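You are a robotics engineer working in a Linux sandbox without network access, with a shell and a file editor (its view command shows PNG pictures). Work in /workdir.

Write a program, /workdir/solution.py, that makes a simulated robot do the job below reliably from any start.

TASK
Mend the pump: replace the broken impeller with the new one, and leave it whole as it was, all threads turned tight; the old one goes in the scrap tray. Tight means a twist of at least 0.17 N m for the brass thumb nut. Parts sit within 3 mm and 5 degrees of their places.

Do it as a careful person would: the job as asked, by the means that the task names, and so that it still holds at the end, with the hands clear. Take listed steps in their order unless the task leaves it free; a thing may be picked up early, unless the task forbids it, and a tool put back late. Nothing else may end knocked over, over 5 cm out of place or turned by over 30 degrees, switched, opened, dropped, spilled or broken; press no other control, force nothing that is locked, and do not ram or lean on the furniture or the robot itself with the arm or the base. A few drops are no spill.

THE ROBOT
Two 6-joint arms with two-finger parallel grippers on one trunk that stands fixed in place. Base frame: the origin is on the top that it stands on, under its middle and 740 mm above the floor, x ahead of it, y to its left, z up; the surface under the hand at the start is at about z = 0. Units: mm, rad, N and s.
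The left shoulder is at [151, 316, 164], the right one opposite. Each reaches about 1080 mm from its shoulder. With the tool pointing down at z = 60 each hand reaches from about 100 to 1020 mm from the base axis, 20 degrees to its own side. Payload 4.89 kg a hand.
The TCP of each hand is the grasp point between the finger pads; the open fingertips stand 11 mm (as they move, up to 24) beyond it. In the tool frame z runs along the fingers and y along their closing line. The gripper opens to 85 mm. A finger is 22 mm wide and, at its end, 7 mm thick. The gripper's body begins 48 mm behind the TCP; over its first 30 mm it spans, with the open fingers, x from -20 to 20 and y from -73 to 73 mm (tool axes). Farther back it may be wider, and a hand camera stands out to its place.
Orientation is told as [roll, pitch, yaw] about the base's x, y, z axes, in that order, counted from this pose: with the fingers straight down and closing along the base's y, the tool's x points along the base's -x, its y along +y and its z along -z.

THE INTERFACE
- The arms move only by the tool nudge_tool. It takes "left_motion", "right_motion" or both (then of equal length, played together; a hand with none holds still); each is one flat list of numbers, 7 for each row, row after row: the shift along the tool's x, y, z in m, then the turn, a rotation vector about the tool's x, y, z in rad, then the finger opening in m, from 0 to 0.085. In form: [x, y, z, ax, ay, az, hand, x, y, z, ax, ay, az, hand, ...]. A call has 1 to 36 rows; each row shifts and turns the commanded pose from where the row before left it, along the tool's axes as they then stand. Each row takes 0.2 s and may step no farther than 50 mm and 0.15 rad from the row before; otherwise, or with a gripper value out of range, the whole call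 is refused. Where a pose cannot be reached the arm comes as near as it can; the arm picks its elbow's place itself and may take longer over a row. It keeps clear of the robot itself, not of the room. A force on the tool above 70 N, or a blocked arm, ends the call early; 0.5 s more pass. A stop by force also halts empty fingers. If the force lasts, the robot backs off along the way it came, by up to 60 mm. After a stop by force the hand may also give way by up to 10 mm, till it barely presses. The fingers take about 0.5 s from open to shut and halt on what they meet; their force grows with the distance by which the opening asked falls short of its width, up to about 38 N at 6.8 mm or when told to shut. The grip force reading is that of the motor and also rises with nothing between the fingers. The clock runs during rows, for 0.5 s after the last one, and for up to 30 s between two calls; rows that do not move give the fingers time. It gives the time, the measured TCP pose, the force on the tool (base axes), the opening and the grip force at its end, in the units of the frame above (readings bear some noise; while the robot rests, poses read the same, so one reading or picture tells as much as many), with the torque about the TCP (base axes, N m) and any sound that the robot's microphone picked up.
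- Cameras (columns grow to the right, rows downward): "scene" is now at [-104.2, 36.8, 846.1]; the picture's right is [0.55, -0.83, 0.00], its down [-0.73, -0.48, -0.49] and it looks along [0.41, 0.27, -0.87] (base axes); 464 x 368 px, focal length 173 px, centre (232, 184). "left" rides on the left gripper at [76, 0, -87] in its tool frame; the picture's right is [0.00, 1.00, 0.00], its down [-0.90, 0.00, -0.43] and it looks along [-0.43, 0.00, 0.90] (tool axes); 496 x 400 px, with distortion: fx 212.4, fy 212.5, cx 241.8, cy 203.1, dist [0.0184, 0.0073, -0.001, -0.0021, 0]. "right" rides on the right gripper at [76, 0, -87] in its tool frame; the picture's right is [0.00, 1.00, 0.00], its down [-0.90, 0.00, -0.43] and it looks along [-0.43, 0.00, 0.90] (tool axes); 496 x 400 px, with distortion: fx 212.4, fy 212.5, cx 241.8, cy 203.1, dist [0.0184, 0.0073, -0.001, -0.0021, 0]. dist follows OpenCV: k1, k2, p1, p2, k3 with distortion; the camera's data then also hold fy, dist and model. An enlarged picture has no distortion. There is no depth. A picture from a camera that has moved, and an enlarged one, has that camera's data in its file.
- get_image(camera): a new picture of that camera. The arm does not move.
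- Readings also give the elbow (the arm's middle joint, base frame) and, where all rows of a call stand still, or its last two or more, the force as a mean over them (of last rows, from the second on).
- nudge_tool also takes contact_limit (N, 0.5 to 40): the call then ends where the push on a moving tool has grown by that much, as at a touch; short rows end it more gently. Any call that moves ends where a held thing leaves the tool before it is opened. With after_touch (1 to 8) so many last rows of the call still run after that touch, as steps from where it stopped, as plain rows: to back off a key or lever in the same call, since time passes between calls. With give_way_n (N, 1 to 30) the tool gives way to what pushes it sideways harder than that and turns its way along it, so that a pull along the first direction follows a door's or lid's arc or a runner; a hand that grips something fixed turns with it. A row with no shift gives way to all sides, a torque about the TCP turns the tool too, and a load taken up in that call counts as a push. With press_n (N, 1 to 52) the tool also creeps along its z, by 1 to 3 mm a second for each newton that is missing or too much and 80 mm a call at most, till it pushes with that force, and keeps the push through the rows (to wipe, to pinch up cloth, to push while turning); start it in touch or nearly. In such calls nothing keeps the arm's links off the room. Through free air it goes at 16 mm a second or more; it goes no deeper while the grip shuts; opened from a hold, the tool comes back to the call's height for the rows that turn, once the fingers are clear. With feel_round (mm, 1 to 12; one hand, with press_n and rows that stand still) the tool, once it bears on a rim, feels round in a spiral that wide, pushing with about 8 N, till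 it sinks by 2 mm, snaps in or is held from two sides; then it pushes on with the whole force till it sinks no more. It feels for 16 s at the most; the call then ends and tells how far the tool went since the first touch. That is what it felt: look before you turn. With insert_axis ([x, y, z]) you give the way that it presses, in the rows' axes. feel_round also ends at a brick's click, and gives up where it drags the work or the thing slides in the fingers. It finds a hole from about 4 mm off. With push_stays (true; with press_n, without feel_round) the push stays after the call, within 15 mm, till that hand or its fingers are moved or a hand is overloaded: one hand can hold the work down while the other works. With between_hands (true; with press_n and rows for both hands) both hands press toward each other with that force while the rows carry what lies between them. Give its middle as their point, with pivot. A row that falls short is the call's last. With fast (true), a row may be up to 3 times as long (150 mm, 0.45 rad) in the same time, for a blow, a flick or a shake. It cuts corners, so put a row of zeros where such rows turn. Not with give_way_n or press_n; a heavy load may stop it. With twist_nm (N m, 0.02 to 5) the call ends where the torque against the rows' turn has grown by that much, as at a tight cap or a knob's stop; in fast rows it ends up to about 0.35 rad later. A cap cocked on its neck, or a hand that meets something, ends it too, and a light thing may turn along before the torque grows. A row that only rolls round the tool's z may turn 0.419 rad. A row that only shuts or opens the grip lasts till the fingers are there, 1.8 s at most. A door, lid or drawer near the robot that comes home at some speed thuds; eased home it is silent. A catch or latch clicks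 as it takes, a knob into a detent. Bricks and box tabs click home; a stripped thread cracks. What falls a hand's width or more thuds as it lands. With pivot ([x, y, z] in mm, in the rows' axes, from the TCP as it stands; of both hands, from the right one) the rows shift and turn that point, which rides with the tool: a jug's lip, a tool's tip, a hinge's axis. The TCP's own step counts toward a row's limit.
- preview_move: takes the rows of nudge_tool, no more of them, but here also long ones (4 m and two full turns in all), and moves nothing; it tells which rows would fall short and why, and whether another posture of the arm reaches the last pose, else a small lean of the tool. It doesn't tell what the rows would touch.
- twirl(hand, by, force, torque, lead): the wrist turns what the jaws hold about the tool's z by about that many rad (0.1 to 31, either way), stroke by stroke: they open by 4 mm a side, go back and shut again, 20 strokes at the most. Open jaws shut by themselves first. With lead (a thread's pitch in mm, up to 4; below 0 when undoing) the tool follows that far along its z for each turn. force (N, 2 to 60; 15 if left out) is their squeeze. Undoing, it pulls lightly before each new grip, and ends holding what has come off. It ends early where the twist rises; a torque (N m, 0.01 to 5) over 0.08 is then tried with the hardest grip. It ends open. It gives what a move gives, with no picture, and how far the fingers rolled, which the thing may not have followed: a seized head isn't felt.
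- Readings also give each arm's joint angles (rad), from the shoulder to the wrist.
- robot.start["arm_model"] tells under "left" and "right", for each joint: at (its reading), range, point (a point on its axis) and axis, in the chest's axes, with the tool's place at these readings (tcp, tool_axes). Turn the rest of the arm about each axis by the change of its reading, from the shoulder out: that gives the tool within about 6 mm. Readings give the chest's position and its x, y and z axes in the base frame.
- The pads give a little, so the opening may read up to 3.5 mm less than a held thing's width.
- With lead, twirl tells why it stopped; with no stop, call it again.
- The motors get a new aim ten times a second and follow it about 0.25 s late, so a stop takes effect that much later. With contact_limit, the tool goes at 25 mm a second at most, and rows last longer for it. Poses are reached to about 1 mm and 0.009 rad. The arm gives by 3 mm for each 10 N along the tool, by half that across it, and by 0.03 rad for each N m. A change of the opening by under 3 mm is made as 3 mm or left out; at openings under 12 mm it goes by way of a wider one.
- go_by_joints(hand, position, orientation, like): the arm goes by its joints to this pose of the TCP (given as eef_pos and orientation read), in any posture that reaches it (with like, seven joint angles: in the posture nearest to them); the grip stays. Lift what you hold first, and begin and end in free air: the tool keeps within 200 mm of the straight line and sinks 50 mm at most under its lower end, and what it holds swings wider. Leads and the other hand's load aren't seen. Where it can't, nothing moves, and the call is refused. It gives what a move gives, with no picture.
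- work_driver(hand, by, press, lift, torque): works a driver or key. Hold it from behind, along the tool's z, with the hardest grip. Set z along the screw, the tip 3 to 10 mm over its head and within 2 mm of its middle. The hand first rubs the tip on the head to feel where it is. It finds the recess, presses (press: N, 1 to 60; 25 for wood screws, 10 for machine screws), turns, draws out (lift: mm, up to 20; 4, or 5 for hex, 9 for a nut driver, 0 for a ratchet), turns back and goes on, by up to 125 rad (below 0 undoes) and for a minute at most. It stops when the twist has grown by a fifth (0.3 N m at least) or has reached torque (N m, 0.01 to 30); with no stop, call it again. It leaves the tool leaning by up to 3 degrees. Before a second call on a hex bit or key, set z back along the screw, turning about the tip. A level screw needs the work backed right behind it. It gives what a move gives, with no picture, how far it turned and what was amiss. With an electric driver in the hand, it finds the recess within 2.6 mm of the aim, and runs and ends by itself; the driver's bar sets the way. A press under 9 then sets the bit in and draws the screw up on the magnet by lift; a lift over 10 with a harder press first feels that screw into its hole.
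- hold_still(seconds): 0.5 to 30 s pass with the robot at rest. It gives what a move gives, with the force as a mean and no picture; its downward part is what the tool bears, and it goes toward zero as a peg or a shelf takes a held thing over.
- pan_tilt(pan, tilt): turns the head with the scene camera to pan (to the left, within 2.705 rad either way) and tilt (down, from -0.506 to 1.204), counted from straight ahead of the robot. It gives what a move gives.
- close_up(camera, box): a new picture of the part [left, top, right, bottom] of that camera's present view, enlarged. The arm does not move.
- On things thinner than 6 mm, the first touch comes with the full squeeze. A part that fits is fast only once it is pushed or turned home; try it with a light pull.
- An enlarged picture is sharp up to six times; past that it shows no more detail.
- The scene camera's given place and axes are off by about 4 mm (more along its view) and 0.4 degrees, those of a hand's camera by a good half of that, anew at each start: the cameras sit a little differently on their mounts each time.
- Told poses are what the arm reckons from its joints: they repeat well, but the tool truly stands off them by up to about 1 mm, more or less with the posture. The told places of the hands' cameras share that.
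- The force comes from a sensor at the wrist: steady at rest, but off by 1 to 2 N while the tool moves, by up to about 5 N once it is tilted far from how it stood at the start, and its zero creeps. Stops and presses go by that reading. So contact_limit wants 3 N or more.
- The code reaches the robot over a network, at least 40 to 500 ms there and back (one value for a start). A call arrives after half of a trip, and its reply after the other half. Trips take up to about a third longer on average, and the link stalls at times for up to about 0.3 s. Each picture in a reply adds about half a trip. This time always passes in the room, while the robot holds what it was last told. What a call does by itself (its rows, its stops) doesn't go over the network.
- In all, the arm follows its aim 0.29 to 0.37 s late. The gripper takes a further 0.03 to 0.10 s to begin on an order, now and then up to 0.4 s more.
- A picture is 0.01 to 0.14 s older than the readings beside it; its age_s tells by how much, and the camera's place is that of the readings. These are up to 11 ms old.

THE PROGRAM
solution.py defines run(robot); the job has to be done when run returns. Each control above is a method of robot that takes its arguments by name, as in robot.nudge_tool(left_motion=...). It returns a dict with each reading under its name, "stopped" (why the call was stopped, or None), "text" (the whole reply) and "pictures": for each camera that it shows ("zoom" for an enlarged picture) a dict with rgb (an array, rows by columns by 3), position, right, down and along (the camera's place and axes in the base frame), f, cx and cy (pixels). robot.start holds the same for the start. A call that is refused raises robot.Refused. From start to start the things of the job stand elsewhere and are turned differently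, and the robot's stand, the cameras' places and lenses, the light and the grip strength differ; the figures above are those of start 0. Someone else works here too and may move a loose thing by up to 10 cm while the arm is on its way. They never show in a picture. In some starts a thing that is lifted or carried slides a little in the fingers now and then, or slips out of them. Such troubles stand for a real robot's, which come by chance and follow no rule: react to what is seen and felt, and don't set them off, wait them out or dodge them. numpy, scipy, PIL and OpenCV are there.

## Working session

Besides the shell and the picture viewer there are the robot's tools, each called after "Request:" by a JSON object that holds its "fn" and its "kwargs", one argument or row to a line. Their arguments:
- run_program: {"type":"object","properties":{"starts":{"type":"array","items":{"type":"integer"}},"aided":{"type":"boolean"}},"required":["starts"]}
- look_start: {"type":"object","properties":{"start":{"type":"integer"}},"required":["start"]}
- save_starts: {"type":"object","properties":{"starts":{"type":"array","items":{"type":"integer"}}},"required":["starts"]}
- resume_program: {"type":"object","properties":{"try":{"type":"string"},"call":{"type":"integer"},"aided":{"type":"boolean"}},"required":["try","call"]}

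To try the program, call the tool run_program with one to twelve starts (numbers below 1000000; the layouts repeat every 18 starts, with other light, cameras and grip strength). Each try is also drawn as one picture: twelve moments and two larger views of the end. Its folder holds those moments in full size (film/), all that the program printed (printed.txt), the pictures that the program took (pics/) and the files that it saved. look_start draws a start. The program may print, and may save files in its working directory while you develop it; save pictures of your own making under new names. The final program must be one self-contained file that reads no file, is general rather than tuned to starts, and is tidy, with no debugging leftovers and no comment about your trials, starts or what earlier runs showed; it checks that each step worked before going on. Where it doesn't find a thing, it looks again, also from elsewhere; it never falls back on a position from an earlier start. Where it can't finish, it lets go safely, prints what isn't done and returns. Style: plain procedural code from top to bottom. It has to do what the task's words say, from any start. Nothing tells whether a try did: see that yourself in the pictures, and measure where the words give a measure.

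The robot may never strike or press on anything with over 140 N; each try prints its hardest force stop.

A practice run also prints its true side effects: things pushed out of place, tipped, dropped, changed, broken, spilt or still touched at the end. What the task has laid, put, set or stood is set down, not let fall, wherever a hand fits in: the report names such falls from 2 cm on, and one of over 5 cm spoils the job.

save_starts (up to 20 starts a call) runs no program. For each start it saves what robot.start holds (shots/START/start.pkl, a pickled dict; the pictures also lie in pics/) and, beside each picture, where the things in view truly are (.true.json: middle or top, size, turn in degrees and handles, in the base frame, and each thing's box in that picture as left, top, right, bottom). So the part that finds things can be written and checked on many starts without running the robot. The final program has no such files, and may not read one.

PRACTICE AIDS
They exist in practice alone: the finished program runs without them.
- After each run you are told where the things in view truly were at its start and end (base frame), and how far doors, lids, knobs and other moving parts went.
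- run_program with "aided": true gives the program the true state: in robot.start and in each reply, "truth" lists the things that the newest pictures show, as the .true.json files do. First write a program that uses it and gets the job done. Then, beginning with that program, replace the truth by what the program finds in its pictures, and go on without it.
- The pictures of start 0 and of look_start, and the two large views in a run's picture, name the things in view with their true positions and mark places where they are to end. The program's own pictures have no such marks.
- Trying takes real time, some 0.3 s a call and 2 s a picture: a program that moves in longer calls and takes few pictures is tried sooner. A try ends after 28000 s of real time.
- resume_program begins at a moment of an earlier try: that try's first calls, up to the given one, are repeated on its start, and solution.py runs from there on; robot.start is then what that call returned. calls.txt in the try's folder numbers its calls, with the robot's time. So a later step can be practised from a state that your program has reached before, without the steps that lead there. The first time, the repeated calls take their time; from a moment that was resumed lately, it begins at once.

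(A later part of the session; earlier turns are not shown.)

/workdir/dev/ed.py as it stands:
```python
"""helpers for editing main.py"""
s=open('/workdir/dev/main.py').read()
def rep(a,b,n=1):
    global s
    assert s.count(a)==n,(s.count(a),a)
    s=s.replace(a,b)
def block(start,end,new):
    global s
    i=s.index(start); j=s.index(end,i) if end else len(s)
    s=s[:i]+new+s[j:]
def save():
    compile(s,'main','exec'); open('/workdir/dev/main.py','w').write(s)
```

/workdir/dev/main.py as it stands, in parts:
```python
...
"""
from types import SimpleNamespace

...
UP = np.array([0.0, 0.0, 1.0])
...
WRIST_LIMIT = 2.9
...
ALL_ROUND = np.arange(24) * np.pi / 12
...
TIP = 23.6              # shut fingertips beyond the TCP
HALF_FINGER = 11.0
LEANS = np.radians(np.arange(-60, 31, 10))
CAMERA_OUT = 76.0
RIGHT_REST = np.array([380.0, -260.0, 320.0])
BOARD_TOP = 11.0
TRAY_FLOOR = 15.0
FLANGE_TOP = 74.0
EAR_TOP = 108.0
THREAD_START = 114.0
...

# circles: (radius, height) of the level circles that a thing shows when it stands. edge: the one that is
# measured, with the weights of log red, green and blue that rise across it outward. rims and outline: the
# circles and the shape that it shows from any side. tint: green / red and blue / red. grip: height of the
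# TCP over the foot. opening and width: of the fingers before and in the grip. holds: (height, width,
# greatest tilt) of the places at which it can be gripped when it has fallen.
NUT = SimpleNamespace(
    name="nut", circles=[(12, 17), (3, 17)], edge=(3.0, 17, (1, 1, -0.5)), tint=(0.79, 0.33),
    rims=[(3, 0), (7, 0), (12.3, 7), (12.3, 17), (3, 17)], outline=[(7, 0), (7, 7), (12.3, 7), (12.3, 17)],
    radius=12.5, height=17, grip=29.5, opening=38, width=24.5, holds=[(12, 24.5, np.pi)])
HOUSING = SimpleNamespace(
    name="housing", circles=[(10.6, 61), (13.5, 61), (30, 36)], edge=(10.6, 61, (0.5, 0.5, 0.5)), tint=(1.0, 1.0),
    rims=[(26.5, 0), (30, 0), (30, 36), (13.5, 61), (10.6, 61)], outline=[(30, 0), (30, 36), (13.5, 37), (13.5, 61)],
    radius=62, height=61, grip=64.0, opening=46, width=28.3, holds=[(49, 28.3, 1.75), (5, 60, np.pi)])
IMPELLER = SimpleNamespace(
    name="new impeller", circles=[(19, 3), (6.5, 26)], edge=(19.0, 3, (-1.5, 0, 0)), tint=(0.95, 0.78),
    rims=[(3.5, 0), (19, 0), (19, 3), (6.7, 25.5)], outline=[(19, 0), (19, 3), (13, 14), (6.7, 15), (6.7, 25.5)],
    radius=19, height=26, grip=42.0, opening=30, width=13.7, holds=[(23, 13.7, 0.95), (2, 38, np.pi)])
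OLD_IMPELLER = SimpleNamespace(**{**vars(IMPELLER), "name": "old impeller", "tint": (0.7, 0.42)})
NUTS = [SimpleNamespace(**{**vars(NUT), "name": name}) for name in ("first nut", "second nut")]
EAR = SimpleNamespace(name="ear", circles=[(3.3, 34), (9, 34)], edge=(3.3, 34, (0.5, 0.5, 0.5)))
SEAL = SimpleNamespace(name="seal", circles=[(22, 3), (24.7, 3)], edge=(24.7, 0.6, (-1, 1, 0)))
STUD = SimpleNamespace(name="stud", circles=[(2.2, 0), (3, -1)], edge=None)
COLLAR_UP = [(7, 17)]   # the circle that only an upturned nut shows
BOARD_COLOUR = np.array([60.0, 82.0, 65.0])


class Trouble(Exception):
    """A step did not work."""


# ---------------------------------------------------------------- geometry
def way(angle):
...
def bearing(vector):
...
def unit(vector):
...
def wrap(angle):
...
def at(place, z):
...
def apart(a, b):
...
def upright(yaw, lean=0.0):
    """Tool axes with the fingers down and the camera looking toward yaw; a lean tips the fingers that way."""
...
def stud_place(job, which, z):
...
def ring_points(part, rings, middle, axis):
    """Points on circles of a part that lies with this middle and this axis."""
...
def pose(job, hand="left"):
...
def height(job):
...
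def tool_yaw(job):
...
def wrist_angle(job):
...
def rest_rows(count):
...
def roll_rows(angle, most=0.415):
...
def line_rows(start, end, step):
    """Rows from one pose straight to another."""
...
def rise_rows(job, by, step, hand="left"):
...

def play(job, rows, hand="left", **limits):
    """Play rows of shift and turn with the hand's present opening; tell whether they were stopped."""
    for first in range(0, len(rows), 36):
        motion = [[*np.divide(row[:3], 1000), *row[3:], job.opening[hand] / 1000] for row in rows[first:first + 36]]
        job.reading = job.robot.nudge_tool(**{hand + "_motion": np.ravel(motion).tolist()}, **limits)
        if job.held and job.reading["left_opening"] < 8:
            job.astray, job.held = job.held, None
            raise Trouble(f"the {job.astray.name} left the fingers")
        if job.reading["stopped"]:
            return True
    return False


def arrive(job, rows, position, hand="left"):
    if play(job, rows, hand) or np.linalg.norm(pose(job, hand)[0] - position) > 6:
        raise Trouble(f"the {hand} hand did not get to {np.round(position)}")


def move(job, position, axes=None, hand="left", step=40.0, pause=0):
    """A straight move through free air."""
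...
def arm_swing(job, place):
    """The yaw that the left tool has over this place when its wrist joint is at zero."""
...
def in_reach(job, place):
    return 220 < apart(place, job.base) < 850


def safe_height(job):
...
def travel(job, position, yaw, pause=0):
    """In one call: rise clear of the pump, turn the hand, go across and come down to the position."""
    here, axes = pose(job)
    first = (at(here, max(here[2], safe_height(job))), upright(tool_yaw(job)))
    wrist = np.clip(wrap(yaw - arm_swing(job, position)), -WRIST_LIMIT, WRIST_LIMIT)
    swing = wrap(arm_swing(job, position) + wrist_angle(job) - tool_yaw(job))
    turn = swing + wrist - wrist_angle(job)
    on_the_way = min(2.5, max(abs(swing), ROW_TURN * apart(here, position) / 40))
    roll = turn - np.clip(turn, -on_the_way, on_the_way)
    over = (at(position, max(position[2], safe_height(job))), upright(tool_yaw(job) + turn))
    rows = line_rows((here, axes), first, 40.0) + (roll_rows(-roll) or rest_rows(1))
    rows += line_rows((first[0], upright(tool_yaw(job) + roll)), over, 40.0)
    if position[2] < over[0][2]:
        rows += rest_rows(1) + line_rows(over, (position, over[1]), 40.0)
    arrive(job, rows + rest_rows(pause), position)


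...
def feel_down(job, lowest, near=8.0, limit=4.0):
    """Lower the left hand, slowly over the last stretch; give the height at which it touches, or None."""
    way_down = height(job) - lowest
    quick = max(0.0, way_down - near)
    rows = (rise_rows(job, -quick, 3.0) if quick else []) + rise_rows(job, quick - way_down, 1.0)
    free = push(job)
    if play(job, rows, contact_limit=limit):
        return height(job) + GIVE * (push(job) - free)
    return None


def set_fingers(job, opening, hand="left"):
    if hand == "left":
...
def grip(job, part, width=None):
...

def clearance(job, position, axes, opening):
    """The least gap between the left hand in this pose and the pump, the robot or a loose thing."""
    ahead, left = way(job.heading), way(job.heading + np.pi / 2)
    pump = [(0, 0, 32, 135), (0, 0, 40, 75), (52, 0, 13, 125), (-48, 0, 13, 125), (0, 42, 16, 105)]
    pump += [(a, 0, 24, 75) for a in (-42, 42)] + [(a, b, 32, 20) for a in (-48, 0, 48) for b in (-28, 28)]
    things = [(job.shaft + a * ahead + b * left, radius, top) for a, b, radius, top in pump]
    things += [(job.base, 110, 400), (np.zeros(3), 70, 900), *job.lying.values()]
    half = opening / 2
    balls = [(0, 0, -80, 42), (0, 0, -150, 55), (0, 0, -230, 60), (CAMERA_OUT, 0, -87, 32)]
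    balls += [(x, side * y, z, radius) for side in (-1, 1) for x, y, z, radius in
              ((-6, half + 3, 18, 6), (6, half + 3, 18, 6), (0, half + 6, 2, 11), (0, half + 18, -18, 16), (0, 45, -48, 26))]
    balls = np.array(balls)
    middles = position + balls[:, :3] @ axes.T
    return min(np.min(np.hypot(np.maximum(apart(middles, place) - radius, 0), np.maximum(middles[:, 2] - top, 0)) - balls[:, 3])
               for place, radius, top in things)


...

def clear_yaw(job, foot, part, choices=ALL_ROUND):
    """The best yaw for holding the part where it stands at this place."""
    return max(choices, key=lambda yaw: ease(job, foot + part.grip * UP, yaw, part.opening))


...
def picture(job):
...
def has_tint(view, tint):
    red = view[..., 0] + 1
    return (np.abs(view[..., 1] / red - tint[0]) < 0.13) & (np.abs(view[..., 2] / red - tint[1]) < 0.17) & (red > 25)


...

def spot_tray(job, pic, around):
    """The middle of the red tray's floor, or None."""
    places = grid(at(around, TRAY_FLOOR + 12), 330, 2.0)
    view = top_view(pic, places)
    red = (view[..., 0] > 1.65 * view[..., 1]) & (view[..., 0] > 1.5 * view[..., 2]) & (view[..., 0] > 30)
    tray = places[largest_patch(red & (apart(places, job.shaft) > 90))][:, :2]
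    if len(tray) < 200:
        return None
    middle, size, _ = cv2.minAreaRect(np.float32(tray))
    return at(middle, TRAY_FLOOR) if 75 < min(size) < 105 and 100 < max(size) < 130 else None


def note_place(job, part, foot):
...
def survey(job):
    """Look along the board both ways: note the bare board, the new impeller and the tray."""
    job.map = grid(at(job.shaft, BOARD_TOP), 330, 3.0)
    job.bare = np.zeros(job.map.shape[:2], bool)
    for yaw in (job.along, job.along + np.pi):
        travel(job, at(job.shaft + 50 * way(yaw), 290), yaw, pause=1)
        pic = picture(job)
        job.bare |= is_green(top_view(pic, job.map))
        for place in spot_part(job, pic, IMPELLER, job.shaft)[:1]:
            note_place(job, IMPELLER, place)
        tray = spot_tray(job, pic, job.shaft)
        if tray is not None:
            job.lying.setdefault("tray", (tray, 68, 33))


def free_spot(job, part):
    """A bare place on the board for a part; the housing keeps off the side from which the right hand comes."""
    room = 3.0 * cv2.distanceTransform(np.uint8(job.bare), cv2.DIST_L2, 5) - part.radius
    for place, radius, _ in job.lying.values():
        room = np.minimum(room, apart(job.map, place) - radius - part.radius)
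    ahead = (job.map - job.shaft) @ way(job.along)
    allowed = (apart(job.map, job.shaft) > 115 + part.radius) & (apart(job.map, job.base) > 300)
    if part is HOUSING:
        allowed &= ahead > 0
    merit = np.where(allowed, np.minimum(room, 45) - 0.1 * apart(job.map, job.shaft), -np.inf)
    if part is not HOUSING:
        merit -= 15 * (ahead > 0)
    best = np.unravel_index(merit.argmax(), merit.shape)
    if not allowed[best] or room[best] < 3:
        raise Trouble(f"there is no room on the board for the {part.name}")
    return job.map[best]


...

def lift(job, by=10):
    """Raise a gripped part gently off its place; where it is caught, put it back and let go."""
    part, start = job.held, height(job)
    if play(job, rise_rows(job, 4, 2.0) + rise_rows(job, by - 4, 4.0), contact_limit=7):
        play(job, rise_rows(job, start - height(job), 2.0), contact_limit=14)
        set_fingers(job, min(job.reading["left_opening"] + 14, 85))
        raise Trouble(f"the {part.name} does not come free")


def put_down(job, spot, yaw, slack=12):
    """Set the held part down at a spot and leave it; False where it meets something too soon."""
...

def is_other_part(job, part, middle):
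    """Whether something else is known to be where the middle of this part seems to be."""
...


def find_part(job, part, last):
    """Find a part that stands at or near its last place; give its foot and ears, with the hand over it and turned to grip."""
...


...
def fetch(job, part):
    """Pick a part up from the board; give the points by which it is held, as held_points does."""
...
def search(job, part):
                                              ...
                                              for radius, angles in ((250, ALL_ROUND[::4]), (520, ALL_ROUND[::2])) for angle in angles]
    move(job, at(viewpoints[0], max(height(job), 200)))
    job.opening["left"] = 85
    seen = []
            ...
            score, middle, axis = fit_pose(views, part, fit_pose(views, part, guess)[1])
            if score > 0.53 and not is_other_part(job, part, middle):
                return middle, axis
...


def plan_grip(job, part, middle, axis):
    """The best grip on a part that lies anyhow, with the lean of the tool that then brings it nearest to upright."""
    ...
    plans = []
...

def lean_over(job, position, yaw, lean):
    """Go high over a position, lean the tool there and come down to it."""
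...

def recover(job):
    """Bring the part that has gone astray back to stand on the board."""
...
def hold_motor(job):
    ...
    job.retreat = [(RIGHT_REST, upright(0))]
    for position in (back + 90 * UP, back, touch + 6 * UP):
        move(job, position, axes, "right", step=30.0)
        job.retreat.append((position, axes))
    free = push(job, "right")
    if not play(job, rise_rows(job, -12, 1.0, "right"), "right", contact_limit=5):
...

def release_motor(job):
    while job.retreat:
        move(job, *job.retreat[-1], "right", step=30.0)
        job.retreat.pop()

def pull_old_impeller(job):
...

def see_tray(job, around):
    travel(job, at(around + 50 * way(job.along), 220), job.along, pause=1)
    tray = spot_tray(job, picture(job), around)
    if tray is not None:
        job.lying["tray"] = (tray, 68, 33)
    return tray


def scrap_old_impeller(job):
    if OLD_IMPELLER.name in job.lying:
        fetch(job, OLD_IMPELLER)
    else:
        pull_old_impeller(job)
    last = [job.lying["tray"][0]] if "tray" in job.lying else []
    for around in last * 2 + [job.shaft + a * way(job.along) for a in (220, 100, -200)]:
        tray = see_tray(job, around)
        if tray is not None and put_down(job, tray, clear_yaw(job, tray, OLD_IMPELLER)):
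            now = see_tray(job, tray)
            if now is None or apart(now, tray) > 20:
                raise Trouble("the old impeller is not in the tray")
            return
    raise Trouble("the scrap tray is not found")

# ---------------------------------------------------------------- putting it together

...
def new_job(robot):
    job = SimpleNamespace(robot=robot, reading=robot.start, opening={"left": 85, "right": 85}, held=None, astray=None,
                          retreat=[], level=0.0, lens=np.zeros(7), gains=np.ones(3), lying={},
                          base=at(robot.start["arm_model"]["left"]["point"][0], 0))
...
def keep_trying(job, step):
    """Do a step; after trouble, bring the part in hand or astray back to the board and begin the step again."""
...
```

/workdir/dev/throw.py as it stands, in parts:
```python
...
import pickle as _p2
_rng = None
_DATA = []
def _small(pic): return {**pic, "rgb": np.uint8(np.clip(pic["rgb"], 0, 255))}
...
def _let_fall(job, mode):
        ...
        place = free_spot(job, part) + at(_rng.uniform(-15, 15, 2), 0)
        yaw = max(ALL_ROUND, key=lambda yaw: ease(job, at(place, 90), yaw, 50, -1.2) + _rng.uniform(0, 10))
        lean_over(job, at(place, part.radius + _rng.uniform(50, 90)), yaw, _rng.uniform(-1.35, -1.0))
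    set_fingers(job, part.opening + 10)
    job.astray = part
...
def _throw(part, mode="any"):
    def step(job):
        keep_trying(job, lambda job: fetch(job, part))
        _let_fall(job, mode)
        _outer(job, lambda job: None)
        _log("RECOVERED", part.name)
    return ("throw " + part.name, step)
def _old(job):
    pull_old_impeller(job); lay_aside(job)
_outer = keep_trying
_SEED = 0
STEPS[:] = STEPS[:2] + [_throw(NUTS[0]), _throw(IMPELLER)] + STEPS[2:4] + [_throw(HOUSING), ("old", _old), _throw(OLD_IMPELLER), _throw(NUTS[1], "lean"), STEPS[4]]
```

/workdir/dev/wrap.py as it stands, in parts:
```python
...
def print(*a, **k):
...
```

```bash
cd /workdir; cat > /tmp/e.py <<'E'
import sys; sys.path.insert(0,'/workdir/dev'); from ed import *
rep('''LEANS = np.radians(np.arange(-60, 31, 10))
''','''WRIST_BACK = 242.0      # the wrist behind the TCP
LEANS = np.radians(np.arange(-70, 41, 10))
HIGH = 240.0            # the height at which the hand leans
''')
block('# circles: (radius, height)','EAR = ','''# circles: (radius, height) of the level circles that a thing shows when it stands. edge: the one that is
# measured, with the weights of log red, green and blue that rise across it outward. rims and outline: the
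# circles and the shape that it shows from any side. tint: least and most of green / red and blue / red.
# grip: height of the TCP over the foot. opening and width: of the fingers before and in the grip.
# holds: (height, width, height that the fingers must keep over) of the grips for a part that has fallen.
# lean: how far the camera can be tipped down while the part is set on the board.
NUT = SimpleNamespace(
    name="nut", circles=[(12, 17), (3, 17)], edge=(3.0, 17, (1, 1, -0.5)), tint=((0.6, 0.05), (0.93, 0.48)),
    rims=[(3, 0), (7, 0), (12.3, 7), (12.3, 17), (3, 17)], outline=[(7, 0), (7, 7), (12.3, 7), (12.3, 17)],
    radius=12.5, height=17, grip=29.5, opening=38, width=24.5, holds=[(12, 24.5, -np.inf)], lean=0.6)
HOUSING = SimpleNamespace(
    name="housing", circles=[(10.6, 61), (13.5, 61), (30, 36)], edge=(10.6, 61, (0.5, 0.5, 0.5)),
    tint=((0.87, 0.83), (1.13, 1.17)),
    rims=[(26.5, 0), (30, 0), (30, 36), (13.5, 61), (10.6, 61)], outline=[(30, 0), (30, 36), (13.5, 37), (13.5, 61)],
    radius=62, height=61, grip=64.0, opening=46, width=28.3, holds=[(47, 28.3, 40), (53, 28.3, 39)], lean=0.95)
IMPELLER = SimpleNamespace(
    name="new impeller", circles=[(19, 3), (6.5, 26)], edge=(19.0, 3, (-1.5, 0, 0)), tint=((0.82, 0.61), (1.08, 0.95)),
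    rims=[(3.5, 0), (19, 0), (19, 3), (6.7, 25.5)], outline=[(19, 0), (19, 3), (13, 14), (6.7, 15), (6.7, 25.5)],
    radius=19, height=26, grip=42.0, opening=30, width=13.7, holds=[(23, 13.7, 16), (26, 13.7, 15.5), (2, 38, -np.inf)], lean=0.6)
OLD_IMPELLER = SimpleNamespace(**{**vars(IMPELLER), "name": "old impeller", "tint": ((0.57, 0.25), (0.83, 0.59))})
NUTS = [SimpleNamespace(**{**vars(NUT), "name": name}) for name in ("first nut", "second nut")]
''')
rep('''BOARD_COLOUR = np.array([60.0, 82.0, 65.0])
''','''BOARD_COLOUR = np.array([60.0, 82.0, 65.0])

# Upright cylinders round the pump: (along its heading, to the left of that, radius, top).
MOTOR_SHAPE = [(0, 0, 40, 75), (42, 0, 24, 75), (-42, 0, 24, 75)]
FITTINGS_SHAPE = [(54, 0, 4, 118), (-49, 0, 4, 118), (0, 36, 22, 55)] + [(a, b, 32, 20) for a in (-48, 0, 48) for b in (-28, 28)]
HOUSING_SHAPE = [(0, 0, 32, 135), (52, 0, 13, 125), (-48, 0, 13, 125), (0, 42, 16, 105)]
''')
rep('''    red = view[..., 0] + 1
    return (np.abs(view[..., 1] / red - tint[0]) < 0.13) & (np.abs(view[..., 2] / red - tint[1]) < 0.17) & (red > 25)
''','''    ratios = view[..., 1:] / (view[..., :1] + 1)
    return np.all((ratios > tint[0]) & (ratios < tint[1]), axis=-1) & (view[..., 0] > 24)
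''')
rep('''def play(job, rows, hand="left", **limits):''','''def motion_of(job, rows, hand="left"):
    return np.ravel([[*np.divide(row[:3], 1000), *row[3:], job.opening[hand] / 1000] for row in rows]).tolist()


def play(job, rows, hand="left", **limits):''')
rep('''        motion = [[*np.divide(row[:3], 1000), *row[3:], job.opening[hand] / 1000] for row in rows[first:first + 36]]
        job.reading = job.robot.nudge_tool(**{hand + "_motion": np.ravel(motion).tolist()}, **limits)
''','''        job.reading = job.robot.nudge_tool(**{hand + "_motion": motion_of(job, rows[first:first + 36], hand)}, **limits)
''')
rep('return 220 < apart(place, job.base) < 850','return 260 < apart(place, job.base) < 850')
rep('''    """In one call: rise clear of the pump, turn the hand, go across and come down to the position."""
    here, axes = pose(job)
    first = (at(here, max(here[2], safe_height(job))), upright(tool_yaw(job)))
''','''    """In one call: rise clear of the pump, straighten and turn the hand, go across and come down to the position."""
    here, axes = pose(job)
    risen = (at(here, max(here[2], safe_height(job))), axes)
    first = (at(here - WRIST_BACK * axes[:, 2], risen[0][2]), upright(tool_yaw(job)))
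''')
rep('''ROW_TURN * apart(here, position) / 40))''','''ROW_TURN * apart(first[0], position) / 40))''')
rep('''    rows = line_rows((here, axes), first, 40.0) + (roll_rows(-roll) or rest_rows(1))
''','''    rows = line_rows((here, axes), risen, 40.0) + line_rows(risen, first, 40.0) + roll_rows(-roll)
''')
block('def clearance','def clear_yaw','''def placed(job, shape):
    ahead, left = way(job.heading), way(job.heading + np.pi / 2)
    return [(job.shaft + a * ahead + b * left, radius, top) for a, b, radius, top in shape]


def gaps(points, things):
    """The distance of each point from the nearest of these upright cylinders."""
    places, radii, tops = map(np.array, zip(*things))
    points = np.asarray(points)[..., None, :]
    return np.hypot(np.maximum(apart(points, places) - radii, 0), np.maximum(points[..., 2] - tops, 0)).min(-1)


def clearance(job, position, axes, opening):
    """The least gap between the left hand in this pose and the pump, the robot or a loose thing, or its body and the board."""
    housing_off = HOUSING.name in job.lying or HOUSING in (job.held, job.astray)
    things = placed(job, MOTOR_SHAPE + FITTINGS_SHAPE + ([] if housing_off else HOUSING_SHAPE))
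    things += [(job.base, 110, 400), (np.zeros(3), 70, 900), *job.rim, *job.lying.values()]
    half = opening / 2
    balls = [(0, 0, -80, 42), (0, 0, -150, 55), (0, 0, -230, 60), (CAMERA_OUT, 0, -87, 32)]
    balls += [(x, side * y, z, radius) for side in (-1, 1) for x, y, z, radius in
              ((-6, half + 3, 18, 6), (6, half + 3, 18, 6), (0, half + 6, 2, 11), (0, half + 18, -18, 16), (0, 45, -48, 26))]
    balls = np.array(balls)
    middles = position + balls[:, :3] @ axes.T
    over_board = 3 * (middles[:4, 2] - balls[:4, 3] - BOARD_TOP)
    return min(np.min(gaps(middles, things) - balls[:, 3]), over_board.min())


def ease(job, position, yaw, opening, lean=0.0):
    """A merit of a pose: high with room round the hand and with little turning of the wrist to get there."""
    axes = upright(yaw, lean)
    place = position - WRIST_BACK * axes[:, 2]
    wrist = wrap(yaw - arm_swing(job, place))
    room = min(clearance(job, position, axes, opening), 20.0)
    if room < -12:
        return -np.inf
    awkward = abs(wrist) > WRIST_LIMIT - 0.15 - 0.3 * abs(lean) or not in_reach(job, place)
    return room - 100 * awkward - 2 * abs(wrist - wrist_angle(job))


''')
rep('''def spot_tray(job, pic, around):
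    """The middle of the red tray's floor, or None."""''','''def spot_tray(job, pic, around):
    """Note the red tray's floor and rim where the picture shows all of it; tell whether it does."""''')
rep('''        return None
    middle, size, _ = cv2.minAreaRect(np.float32(tray))
    return at(middle, TRAY_FLOOR) if 75 < min(size) < 105 and 100 < max(size) < 130 else None
''','''        return False
    middle, size, angle = cv2.minAreaRect(np.float32(tray))
    if not (75 < min(size) < 105 and 100 < max(size) < 130):
        return False
    corners = cv2.boxPoints((middle, size, angle))
    job.tray = at(middle, TRAY_FLOOR)
    job.rim = [(at(point, 0), 2, TRAY_TOP) for side in range(4) for point in np.linspace(corners[side - 1], corners[side], 12)]
    return True
''')
rep('TRAY_FLOOR = 15.0\n','TRAY_FLOOR = 15.0\nTRAY_TOP = 33.0\n')
rep('''        tray = spot_tray(job, pic, job.shaft)
        if tray is not None:
            job.lying.setdefault("tray", (tray, 68, 33))
''','''        if job.tray is None:
            spot_tray(job, pic, job.shaft)
''')
rep('''    for place, radius, _ in job.lying.values():
        room =''','''    for place, radius, _ in [*job.lying.values(), *job.rim]:
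        room =''')
block('def is_other_part','def find_part','''def is_taken(job, part, middle):
    """Whether something else is known to be where the middle of this part seems to be."""
    feet = [foot for foot, _, _ in job.lying.values()]
    feet += [stud_place(job, which, EAR_TOP) for which, nut in enumerate(NUTS) if nut is not part and nut.name not in job.lying]
    return gaps(middle, placed(job, MOTOR_SHAPE)) == 0 or any(np.linalg.norm(middle - foot - 10 * UP) < 16 for foot in feet)


''')
import ed
ed.s=ed.s.replace('is_other_part','is_taken')
rep('''def lift(job, by=10):
    """Raise a gripped part gently off its place; where it is caught, put it back and let go."""
    part, start = job.held, height(job)
    if play(job, rise_rows(job, 4, 2.0) + rise_rows(job, by - 4, 4.0), contact_limit=7):
        play(job, rise_rows(job, start - height(job), 2.0), contact_limit=14)
''','''def lift(job, by=10, aside=np.zeros(3)):
    """Raise a gripped part gently off its place; where it is caught, put it back and let go."""
    part, (start, axes) = job.held, pose(job)
    rest = line_rows((start + 4 * UP, axes), (start + by * UP + aside, axes), 4.0)
    if play(job, rise_rows(job, 4, 2.0) + rest, contact_limit=7):
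        play(job, line_rows(pose(job), (start, axes), 2.0), contact_limit=14)
''')
rep('''    move(job, at(viewpoints[0], max(height(job), 200)))
''','''    move(job, pose(job)[0] + 40 * UP, pose(job)[1])
''')
rep('score > 0.53','score > 0.6')
block('def plan_grip','def recover','''def plan_grips(job, part, middle, axis):
    """The grips on a part that lies anyhow, each with the lean of the tool that then brings it nearest to upright."""
    floor = ring_points(part, part.outline, middle, axis)[..., 2].min()
    fingers = np.array([(side * x, 0, z) for side in (-1, 1) for x, z in ((HALF_FINGER, TIP), (20, -48))])
    plans = []
    for (z, width, ledge), yaw, lean in product(part.holds, ALL_ROUND + bearing(axis), LEANS):
        askew, tilt = abs(axis @ way(yaw + np.pi / 2)), np.arctan2(axis @ way(yaw), axis[2])
        point = middle + (z - part.height / 2) * axis
        axes, cos, sin, spare = upright(yaw, lean), np.cos(lean), abs(np.sin(lean)), point[2] - floor - 1.5
        depth = min(5.0, spare / (cos + sin))
        side = max(0.0, depth * cos + HALF_FINGER * sin - spare) / max(sin, 0.1)
        position = point - axes @ [-np.sign(axes[2, 0]) * side, 0, TIP - depth]
        if askew > 0.2 or depth < 2 or np.min((position + fingers @ axes.T - middle) @ axis) + part.height / 2 < ledge:
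            continue
        after = np.clip(lean + tilt, LEANS[0], part.lean)
        left = abs(lean + tilt - after)
        opening = width + (14 if part is not HOUSING else 22)
        merit = ease(job, position, yaw, opening, lean) - 20 * left - 6 * abs(lean + tilt) - 10 * askew + 2 * depth
        plans.append(SimpleNamespace(merit=merit, start=position - 50 * axes[:, 2], position=position, yaw=yaw, lean=lean,
                                     after=after, left=left, width=width, opening=opening))
    return plans


def take_best(job, plans):
    """Go to the start of the best plan that the arm can follow to its position."""
    for plan in sorted((plan for plan in plans if plan.merit > -90), key=lambda plan: -plan.merit)[:25]:
        axes = upright(plan.yaw, plan.lean)
        travel(job, at(plan.position - WRIST_BACK * axes[:, 2], HIGH), plan.yaw)
        path = [pose(job), (at(plan.start, HIGH), axes), (plan.start, axes), (plan.position, axes)]
        rows = [row for start, end in zip(path, path[1:]) for row in line_rows(start, end, 1000)]
        if "every row is in reach" in job.robot.preview_move(left_motion=motion_of(job, rows))["text"]:
            move(job, *path[1], pause=1)
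            if play(job, line_rows(pose(job), path[2], 10.0), contact_limit=6):
                raise Trouble("something is in the way of the hand")
            return plan
    raise Trouble(f"the hand finds no way to handle the {job.astray.name} as it lies")


def stand_up(job, part, middle, axis):
    """Pick a part up as it lies, turn it as far toward upright as the hand can, and set it on the board."""
    plan = take_best(job, plan_grips(job, part, middle, axis))
    job.opening["left"] = plan.opening
    axes = upright(plan.yaw, plan.lean)
    play(job, rest_rows(2) + line_rows(pose(job), (plan.position, axes), 3.0), contact_limit=4)
    if np.linalg.norm(pose(job)[0] - plan.position) > 4:
        move(job, plan.start, axes)
        raise Trouble(f"something is in the way of the grip on the {part.name}")
    grip(job, part, plan.width)
    inside = (middle - pose(job)[0]) @ axes
    if middle[2] < FLANGE_TOP and apart(middle, job.shaft) < 70 + part.radius:
        lift(job, 14, 40 * unit(at(middle - job.shaft, 0)))
    lift(job, 50)
    spot = free_spot(job, part)
    landings = []
    for yaw in ALL_ROUND:
        position = spot + part.height / 2 * UP - upright(yaw, plan.after) @ inside
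        landings.append(SimpleNamespace(merit=ease(job, position + 5 * UP, yaw, plan.opening, plan.after), yaw=yaw,
                                        lean=plan.after, start=position + (part.radius + 10) * UP, position=position))
    landing = take_best(job, landings)
    if feel_down(job, landing.position[2] - 12, near=100) is None:
        raise Trouble(f"the {part.name} does not meet the board")
    set_fingers(job, plan.opening + 6)
    position, axes = pose(job)
    move(job, position - 50 * axes[:, 2], axes, step=10.0)
    if plan.left < 0.3:
        note_place(job, part, spot)


''')
rep('from types import','from itertools import product\nfrom types import')
rep('''    for position in (back + 90 * UP, back, touch + 6 * UP):
        move(job, position, axes, "right", step=30.0)
        job.retreat.append((position, axes))
''','''    for position in (back + 90 * UP, back):
        move(job, position, axes, "right", step=30.0)
        job.retreat.append((position, axes))
    move(job, touch + 6 * UP, axes, "right", step=30.0)
''')
rep('''def release_motor(job):
''','''def release_motor(job):
    if job.retreat:
        play(job, rise_rows(job, 20, 5.0, "right"), "right")
''')
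block('def see_tray','# ---------------------------------------------------------------- putting','''def see_tray(job, around):
    travel(job, at(around + 50 * way(job.along), 220), job.along, pause=1)
    return spot_tray(job, picture(job), around)


def scrap_old_impeller(job):
    if OLD_IMPELLER.name in job.lying:
        fetch(job, OLD_IMPELLER)
    else:
        pull_old_impeller(job)
    last = [] if job.tray is None else [job.tray]
    for around in 2 * last + [job.shaft + a * way(job.along) for a in (220, 100, -200)]:
        if see_tray(job, around) and put_down(job, job.tray, clear_yaw(job, job.tray, OLD_IMPELLER)):
            foot = job.tray
            if not see_tray(job, foot) or apart(job.tray, foot) > 20:
                raise Trouble("the old impeller is not in the tray")
            return
    raise Trouble("the scrap tray is not found")


''')
rep('retreat=[], level=0.0,','retreat=[], tray=None, rim=[], level=0.0,')
save()
E
python3 /tmp/e.py; grep -n '"tray"' dev/main.py
sed -i 's/^def _old(job):/def _old(job):\n    if OLD_IMPELLER.name in job.lying: return/' dev/throw.py
python3 - <<'E'
s=open('/workdir/dev/throw.py').read()
s=s.replace('''        yaw = max(ALL_ROUND, key=lambda yaw: ease(job, at(place, 90), yaw, 50, -1.2) + _rng.uniform(0, 10))
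        lean_over(job, at(place, part.radius + _rng.uniform(50, 90)), yaw, _rng.uniform(-1.35, -1.0))
''','''        place = at(place, part.radius + _rng.uniform(45, 80)); lean = _rng.uniform(-1.45, -1.1); job.astray = part
        take_best(job, [SimpleNamespace(merit=ease(job, place, yaw, 50, lean) + _rng.uniform(0, 10), yaw=yaw, lean=lean, start=place, position=place) for yaw in ALL_ROUND])
''')
s=s.replace('''        keep_trying(job, lambda job: fetch(job, part))
        _let_fall(job, mode)
        _outer(job, lambda job: None)
''','''        if part.name not in job.thrown:
            fetch(job, part); job.thrown.append(part.name)
            _let_fall(job, mode)
            raise Trouble("(thrown)")
''')
s=s.replace('''    def step(job):
''','''    def step(job):
        if getattr(job, "tkey", None) is not step.__dict__.setdefault("k", len(_KEYS)): job.thrown = []; job.tkey = step.k; _KEYS.append(0)
''').replace('_rng = None\n_DATA','_KEYS = []\n_rng = None\n_DATA').replace('_SEED = 0','_SEED = 1')
open('/workdir/dev/throw.py','w').write(s)
s=open('/workdir/dev/rs.sh').read()
s=s.replace('''    m=re.match(r'\\s+= (search|plan_grip)''','''    m=re.match(r'\\s+= take_best \\[\\] (.*)',l)
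    if m: out.append(f'{call}  best '+re.sub(r'start=.*?\\]\\), |namespace|position=|[()]|, width.*','',rnd(m[1]))[:130])
    m=re.match(r'\\s+= (search|plan_grip)''')
open('/workdir/dev/rs.sh','w').write(s)
E
echo "likely_middles fit_pose take_best search" > dev/spy.txt
cat > /tmp/t.py <<'E'
import sys,time; sys.path.insert(0,'/workdir/dev')
from main import *
np.set_printoptions(precision=1,suppress=True)
job=SimpleNamespace(shaft=np.array([350,230,0.]),heading=np.pi/4,base=np.array([60,420,0.]),lying={},rim=[],held=None,astray=None,reading={"left_joint angles":[0]*7})
for part,m,a in [(IMPELLER,[193.4,283,24.6],[0,0,1]),(NUTS[0],[212.3,224,21.7],[-.35,.54,.77]),(NUTS[0],[183.3,213.4,22.8],[-.97,.24,.05]),(NUTS[0],[246,114.7,20.8],[0,0,-1]),(IMPELLER,[58.8,150.8,24.9],[-.75,.35,-.56]),(HOUSING,[540,115,35.4],[-.19,-.69,-.7]),(HOUSING,[391.7,321.9,41.5],[.53,-.46,-.71]),(HOUSING,[349,233,141],[.3,0,.95]),(IMPELLER,[350,230,90],[0,0,1])]:
    job.astray=part; job.lying={} if m[2]!=90 else {"housing":(np.zeros(3),1,1)}
    t=time.time(); P=sorted(plan_grips(job,part,np.array(m),unit(np.array(a,float))),key=lambda p:-p.merit)
    print(part.name,m,len(P),'%.1fs'%(time.time()-t),[(round(p.merit),round(np.degrees(p.lean)),round(np.degrees(p.after)),round(np.degrees(p.left)),p.width,round(apart(p.position-242*upright(p.yaw,p.lean)[:,2],job.base))) for p in P[:3] if p.merit>-1e3])
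E
python3 /tmp/t.py
```

```text
new impeller [193.4, 283, 24.6] 240 0.1s [(28, -20, -20, 0, 13.7, 261), (28, -20, -20, 0, 13.7, 272), (27, -30, -30, 0, 13.7, 297)]
first nut [212.3, 224, 21.7] 72 0.0s [(24, -10, -50, 0, 24.5, 291), (23, -10, -49, 0, 24.5, 291), (22, -10, -49, 0, 24.5, 289)]
first nut [183.3, 213.4, 22.8] 24 0.0s [(10, -10, -70, 27, 24.5, 272), (6, -20, -70, 37, 24.5, 307), (-14, -30, -70, 47, 24.5, 342)]
first nut [246, 114.7, 20.8] 288 0.0s [(-13, -70, 34, 76, 24.5, 598), (-13, -70, 34, 76, 24.5, 602), (-14, -70, 34, 76, 24.5, 596)]
new impeller [58.8, 150.8, 24.9] 24 0.0s [(14, -70, 34, 20, 38, 274), (10, -60, 34, 30, 38, 266), (-3, 0, -70, 54, 38, 273)]
housing [540, 115, 35.4] 7 0.0s [(13, -60, 54, 20, 28.3, 680), (11, -60, 54, 21, 28.3, 723), (10, -60, 54, 21, 28.3, 629)]
housing [391.7, 321.9, 41.5] 6 0.0s [(-9, -70, 54, 12, 28.3, 604), (-15, -60, 54, 22, 28.3, 585)]
housing [349, 233, 141] 135 0.0s [(29, -20, -2, 0, 28.3, 428), (29, -20, -2, 0, 28.3, 426), (29, -10, 8, 0, 28.3, 389)]
new impeller [350, 230, 90] 240 0.0s [(30, 0, 0, 0, 13.7, 347), (29, 0, 0, 0, 13.7, 347), (29, 0, 0, 0, 13.7, 347)]
```

```bash
cd /workdir; cat > /tmp/e.py <<'E'
import sys; sys.path.insert(0,'/workdir/dev'); from ed import *
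rep('''        axes = upright(plan.yaw, plan.lean)
        travel(job, at(plan.position''','''        axes = upright(plan.yaw, plan.lean)
        job.opening["left"] = plan.opening
        travel(job, at(plan.position''')
rep('''    job.opening["left"] = plan.opening
    axes = upright(plan.yaw, plan.lean)
    play(job, rest_rows(2) + line_rows''','''    axes = upright(plan.yaw, plan.lean)
    play(job, rest_rows(2) + line_rows''')
rep('''        landings.append(SimpleNamespace(merit=ease(job, position + 5 * UP, yaw, plan.opening, plan.after), yaw=yaw,
                                        lean=plan.after, start=position + (part.radius + 10) * UP, position=position))
''','''        merit = ease(job, position + 5 * UP, yaw, plan.opening, plan.after)
        landings.append(SimpleNamespace(merit=merit, start=position + (part.radius + 10) * UP, position=position, yaw=yaw,
                                        lean=plan.after, opening=0))
''')
save()
E
python3 /tmp/e.py; sed -i 's/lean=lean, start=place/lean=lean, opening=0, start=place/' dev/throw.py; X=throw python3 dev/build.py; python3 -c "
import os; os.chdir('/tmp'); exec(open('/workdir/solution.py').read())"
```

```text
(no output)
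```

Request:
{"fn": "run_program", "kwargs": {
  "starts": [0,1,3,5,6,9,10,17],
  "aided": true
}}

```text
start 0: the program ran to its end; ended at 840 s after 370 calls; force stops 0; side effects: none; picture: runs/024_start0/film.png
truly, at the start (base frame, mm): pump housing middle [343.0, 241.0, 105.0], turned -135.0 degrees; new impeller middle [239.0, 102.0, 24.0], turned 151.0 degrees; brass thumb nut middle [388.0, 268.0, 116.0], turned -135.0 degrees; brass thumb nut middle [315.0, 195.0, 116.0], turned -135.0 degrees; pump scrap top [562.0, 371.0, 15.0], turned -135.0 degrees; drain pump motor middle [350.0, 230.0, 65.0], turned -135.0 degrees; green work board middle [343.0, 237.0, 9.0], turned -135.0 degrees; scrap tray middle [562.0, 371.0, 22.0], turned -135.0 degrees
truly, at the end (base frame, mm): pump housing middle [408.0, 395.0, 42.0], turned -43.0 degrees; new impeller middle [161.0, 133.0, 24.0], turned 75.0 degrees; brass thumb nut middle [315.0, 86.0, 20.0], turned -31.0 degrees; broken impeller middle [562.0, 371.0, 28.0], turned 114.0 degrees; pump scrap top [562.0, 371.0, 15.0], turned -135.0 degrees; scrap tray middle [562.0, 371.0, 22.0], turned -135.0 degrees; drain pump motor middle [350.0, 230.0, 65.0], turned -135.0 degrees; green work board middle [343.0, 237.0, 9.0], turned -135.0 degrees
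Trying again: (thrown).
Trying again: (thrown).
Trying again: (thrown).
Trying again: (thrown).
Trying again: (thrown).
The pump is mended.

start 1: the program ran to its end; ended at 874 s after 372 calls; force stops 0; side effects: none; picture: runs/024_start1/film.png
truly, at the start (base frame, mm): pump housing middle [343.0, 241.0, 105.0], turned -135.0 degrees; new impeller middle [465.0, 212.0, 24.0], turned -156.0 degrees; brass thumb nut middle [388.0, 268.0, 116.0], turned -135.0 degrees; brass thumb nut middle [315.0, 195.0, 116.0], turned -135.0 degrees; pump scrap top [562.0, 371.0, 15.0], turned -135.0 degrees; drain pump motor middle [350.0, 230.0, 65.0], turned -135.0 degrees; green work board middle [343.0, 237.0, 9.0], turned -135.0 degrees; scrap tray middle [562.0, 371.0, 22.0], turned -135.0 degrees
truly, at the end (base frame, mm): pump housing middle [406.0, 391.0, 42.0], turned -4.0 degrees; new impeller middle [308.0, 82.0, 24.0], turned 104.0 degrees; brass thumb nut middle [247.0, 128.0, 20.0], turned -2.0 degrees; brass thumb nut middle [186.0, 154.0, 20.0], turned -77.0 degrees; broken impeller middle [562.0, 372.0, 28.0], turned 75.0 degrees; pump scrap top [562.0, 371.0, 15.0], turned -135.0 degrees; scrap tray middle [562.0, 371.0, 22.0], turned -135.0 degrees; drain pump motor middle [350.0, 230.0, 65.0], turned -135.0 degrees; green work board middle [343.0, 237.0, 9.0], turned -135.0 degrees
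Trying again: (thrown).
Trying again: (thrown).
Trying again: (thrown).
Trying again: (thrown).
Trying again: (thrown).
Trying again: the hand finds no way to handle the second nut as it lies.
The pump is mended.

start 3: the program ran to its end; ended at 880 s after 390 calls; force stops 0; side effects: none; picture: runs/024_start3/film.png
truly, at the start (base frame, mm): pump housing middle [343.0, 311.0, 105.0], turned -135.0 degrees; new impeller middle [223.0, 200.0, 24.0], turned 57.0 degrees; brass thumb nut middle [388.0, 339.0, 116.0], turned -135.0 degrees; brass thumb nut middle [315.0, 266.0, 116.0], turned -135.0 degrees; pump scrap top [562.0, 442.0, 15.0], turned -135.0 degrees; drain pump motor middle [350.0, 301.0, 65.0], turned -135.0 degrees; scrap tray middle [562.0, 442.0, 22.0], turned -135.0 degrees; green work board middle [343.0, 308.0, 9.0], turned -135.0 degrees
truly, at the end (base frame, mm): pump housing middle [401.0, 476.0, 42.0], turned -115.0 degrees; new impeller middle [236.0, 118.0, 24.0], turned 85.0 degrees; brass thumb nut middle [295.0, 164.0, 20.0], turned 70.0 degrees; brass thumb nut middle [161.0, 135.0, 20.0], turned -157.0 degrees; broken impeller middle [562.0, 443.0, 28.0], turned 72.0 degrees; pump scrap top [562.0, 442.0, 15.0], turned -135.0 degrees; scrap tray middle [562.0, 442.0, 22.0], turned -135.0 degrees; drain pump motor middle [350.0, 301.0, 65.0], turned -135.0 degrees; green work board middle [343.0, 308.0, 9.0], turned -135.0 degrees
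Trying again: (thrown).
Trying again: (thrown).
Trying again: the fingers missed the new impeller.
Trying again: (thrown).
Trying again: (thrown).
Trying again: (thrown).
The pump is mended.

start 5: the program ran to its end; ended at 1156 s after 461 calls; force stops 0; side effects: none; picture: runs/024_start5/film.png
truly, at the start (base frame, mm): pump housing middle [343.0, 241.0, 105.0], turned -135.0 degrees; new impeller middle [294.0, 102.0, 24.0], turned 145.0 degrees; brass thumb nut middle [388.0, 268.0, 116.0], turned -135.0 degrees; brass thumb nut middle [315.0, 195.0, 116.0], turned -135.0 degrees; pump scrap top [562.0, 371.0, 15.0], turned -135.0 degrees; drain pump motor middle [350.0, 230.0, 65.0], turned -135.0 degrees; green work board middle [343.0, 237.0, 9.0], turned -135.0 degrees; scrap tray middle [562.0, 371.0, 22.0], turned -135.0 degrees
truly, at the end (base frame, mm): pump housing middle [406.0, 389.0, 42.0], turned -20.0 degrees; new impeller middle [219.0, 71.0, 24.0], turned 140.0 degrees; brass thumb nut middle [227.0, 149.0, 20.0], turned -4.0 degrees; brass thumb nut middle [159.0, 133.0, 20.0], turned -13.0 degrees; broken impeller middle [562.0, 370.0, 28.0], turned 169.0 degrees; pump scrap top [562.0, 371.0, 15.0], turned -135.0 degrees; scrap tray middle [562.0, 371.0, 22.0], turned -135.0 degrees; drain pump motor middle [350.0, 230.0, 65.0], turned -135.0 degrees; green work board middle [343.0, 237.0, 9.0], turned -135.0 degrees
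Trying again: (thrown).
Trying again: (thrown).
Trying again: (thrown).
Trying again: (thrown).
Trying again: something is in the way of the grip on the old impeller.
Trying again: (thrown).
The pump is mended.

start 6: the program ran to its end; ended at 989 s after 435 calls; force stops 0; side effects: none; picture: runs/024_start6/film.png
truly, at the start (base frame, mm): pump housing middle [343.0, 241.0, 105.0], turned -135.0 degrees; new impeller middle [412.0, 127.0, 24.0], turned 29.0 degrees; brass thumb nut middle [388.0, 268.0, 116.0], turned -135.0 degrees; brass thumb nut middle [315.0, 195.0, 116.0], turned -135.0 degrees; pump scrap top [562.0, 371.0, 15.0], turned -135.0 degrees; drain pump motor middle [350.0, 230.0, 65.0], turned -135.0 degrees; green work board middle [343.0, 237.0, 9.0], turned -135.0 degrees; scrap tray middle [562.0, 371.0, 22.0], turned -135.0 degrees
truly, at the end (base frame, mm): pump housing middle [420.0, 407.0, 42.0], turned 168.0 degrees; new impeller middle [309.0, 79.0, 24.0], turned 5.0 degrees; brass thumb nut middle [247.0, 128.0, 20.0], turned 16.0 degrees; brass thumb nut middle [189.0, 154.0, 20.0], turned 129.0 degrees; broken impeller middle [563.0, 372.0, 28.0], turned 152.0 degrees; pump scrap top [562.0, 371.0, 15.0], turned -135.0 degrees; scrap tray middle [562.0, 371.0, 22.0], turned -135.0 degrees; drain pump motor middle [350.0, 230.0, 65.0], turned -135.0 degrees; green work board middle [343.0, 237.0, 9.0], turned -135.0 degrees
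Trying again: (thrown).
Trying again: the left hand did not get to [-168.  -58.  180.].
Trying again: (thrown).
Trying again: (thrown).
Trying again: (thrown).
Trying again: (thrown).
Trying again: the hand finds no way to handle the second nut as it lies.
The pump is mended.

start 9: the program ran to its end; ended at 669 s after 281 calls; force stops 0; side effects: none; picture: runs/024_start9/film.png
truly, at the start (base frame, mm): pump housing middle [343.0, 311.0, 105.0], turned -135.0 degrees; new impeller middle [281.0, 95.0, 24.0], turned -116.0 degrees; brass thumb nut middle [388.0, 339.0, 116.0], turned -135.0 degrees; brass thumb nut middle [315.0, 266.0, 116.0], turned -135.0 degrees; pump scrap top [562.0, 442.0, 15.0], turned -135.0 degrees; scrap tray middle [562.0, 442.0, 22.0], turned -135.0 degrees; drain pump motor middle [350.0, 301.0, 65.0], turned -135.0 degrees; green work board middle [343.0, 308.0, 9.0], turned -135.0 degrees
truly, at the end (base frame, mm): pump housing middle [343.0, 311.0, 105.0], turned -135.0 degrees; new impeller middle [360.0, 391.0, 29.0], turned 128.0 degrees; brass thumb nut middle [253.0, 189.0, 20.0], turned -115.0 degrees; brass thumb nut middle [315.0, 266.0, 116.0], turned -135.0 degrees; pump scrap top [562.0, 442.0, 15.0], turned -135.0 degrees; drain pump motor middle [350.0, 300.0, 65.0], turned -135.0 degrees; green work board middle [343.0, 308.0, 9.0], turned -135.0 degrees; scrap tray middle [562.0, 442.0, 22.0], turned -135.0 degrees
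Trying again: (thrown).
Trying again: (thrown).
Trying again: the fingers missed the new impeller.
Trying again: the fingers missed the new impeller.
Trying again: the fingers missed the new impeller.
Trying again: the fingers missed the new impeller.
Trying again: the fingers missed the new impeller.
Trying again: the fingers missed the new impeller.
Stopped: the fingers missed the new impeller. Not done: throw new impeller, take the second nut off, take the housing off, throw housing, old, throw old impeller, throw second nut, put the old impeller in the tray.

start 10: the program ran to its end; ended at 1212 s after 491 calls; force stops 0; side effects: pump broken is still touched; picture: runs/024_start10/film.png
truly, at the start (base frame, mm): pump housing middle [343.0, 241.0, 105.0], turned -135.0 degrees; new impeller middle [292.0, 62.0, 24.0], turned 79.0 degrees; brass thumb nut middle [388.0, 268.0, 116.0], turned -135.0 degrees; brass thumb nut middle [315.0, 195.0, 116.0], turned -135.0 degrees; pump scrap top [562.0, 371.0, 15.0], turned -135.0 degrees; scrap tray middle [562.0, 371.0, 22.0], turned -135.0 degrees; drain pump motor middle [350.0, 230.0, 65.0], turned -135.0 degrees; green work board middle [343.0, 237.0, 9.0], turned -135.0 degrees
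truly, at the end (base frame, mm): pump housing middle [407.0, 388.0, 42.0], turned -11.0 degrees; new impeller middle [169.0, 139.0, 24.0], turned -35.0 degrees; brass thumb nut middle [249.0, 130.0, 20.0], turned 39.0 degrees; brass thumb nut middle [213.0, 67.0, 20.0], turned -12.0 degrees; broken impeller middle [54.0, 23.0, 15.0], turned 135.0 degrees; pump scrap top [562.0, 372.0, 15.0], turned -135.0 degrees; yellow t-shirt middle [-162.0, -115.0, 26.0], its own corners (two of the hem, then the upper outer ends) [[-155.0, -133.0, 1.0], [-138.0, -68.0, 1.0], [-127.0, -27.0, 5.0], [-166.0, -214.0, 1.0]], the middle of its top edge [-81.0, -34.0, 1.0], 24% lying open; drain pump motor middle [350.0, 230.0, 65.0], turned -135.0 degrees; green work board middle [343.0, 237.0, 9.0], turned -135.0 degrees
Trying again: (thrown).
Trying again: the left hand did not get to [-168.  -57.  180.].
Trying again: (thrown).
Trying again: (thrown).
Trying again: (thrown).
Trying again: the fingers missed the old impeller.
Trying again: the fingers missed the old impeller.
Trying again: the fingers missed the old impeller.
Trying again: the fingers missed the old impeller.
Trying again: the fingers missed the old impeller.
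Trying again: the fingers missed the old impeller.
Stopped: the fingers missed the old impeller. Not done: throw old impeller, throw second nut, put the old impeller in the tray.

start 17: the program ran to its end; ended at 1057 s after 419 calls; force stops 0; side effects: none; picture: runs/024_start17/film.png
truly, at the start (base frame, mm): pump housing middle [307.0, 276.0, 105.0], turned -135.0 degrees; new impeller middle [234.0, 159.0, 24.0], turned 138.0 degrees; brass thumb nut middle [353.0, 303.0, 116.0], turned -135.0 degrees; brass thumb nut middle [280.0, 231.0, 116.0], turned -135.0 degrees; pump scrap top [527.0, 407.0, 15.0], turned -135.0 degrees; scrap tray middle [527.0, 407.0, 22.0], turned -135.0 degrees; drain pump motor middle [315.0, 265.0, 65.0], turned -135.0 degrees
truly, at the end (base frame, mm): pump housing middle [381.0, 446.0, 42.0], turned 160.0 degrees; new impeller middle [157.0, 131.0, 24.0], turned 146.0 degrees; brass thumb nut middle [247.0, 81.0, 20.0], turned -120.0 degrees; brass thumb nut middle [296.0, 125.0, 20.0], turned 13.0 degrees; broken impeller middle [527.0, 407.0, 28.0], turned 48.0 degrees; pump scrap top [527.0, 407.0, 15.0], turned -135.0 degrees; scrap tray middle [527.0, 407.0, 22.0], turned -135.0 degrees; drain pump motor middle [315.0, 265.0, 65.0], turned -135.0 degrees; green work board middle [308.0, 272.0, 9.0], turned -135.0 degrees
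Trying again: (thrown).
Trying again: (thrown).
Trying again: (thrown).
Trying again: (thrown).
Trying again: (thrown).
The pump is mended.
```

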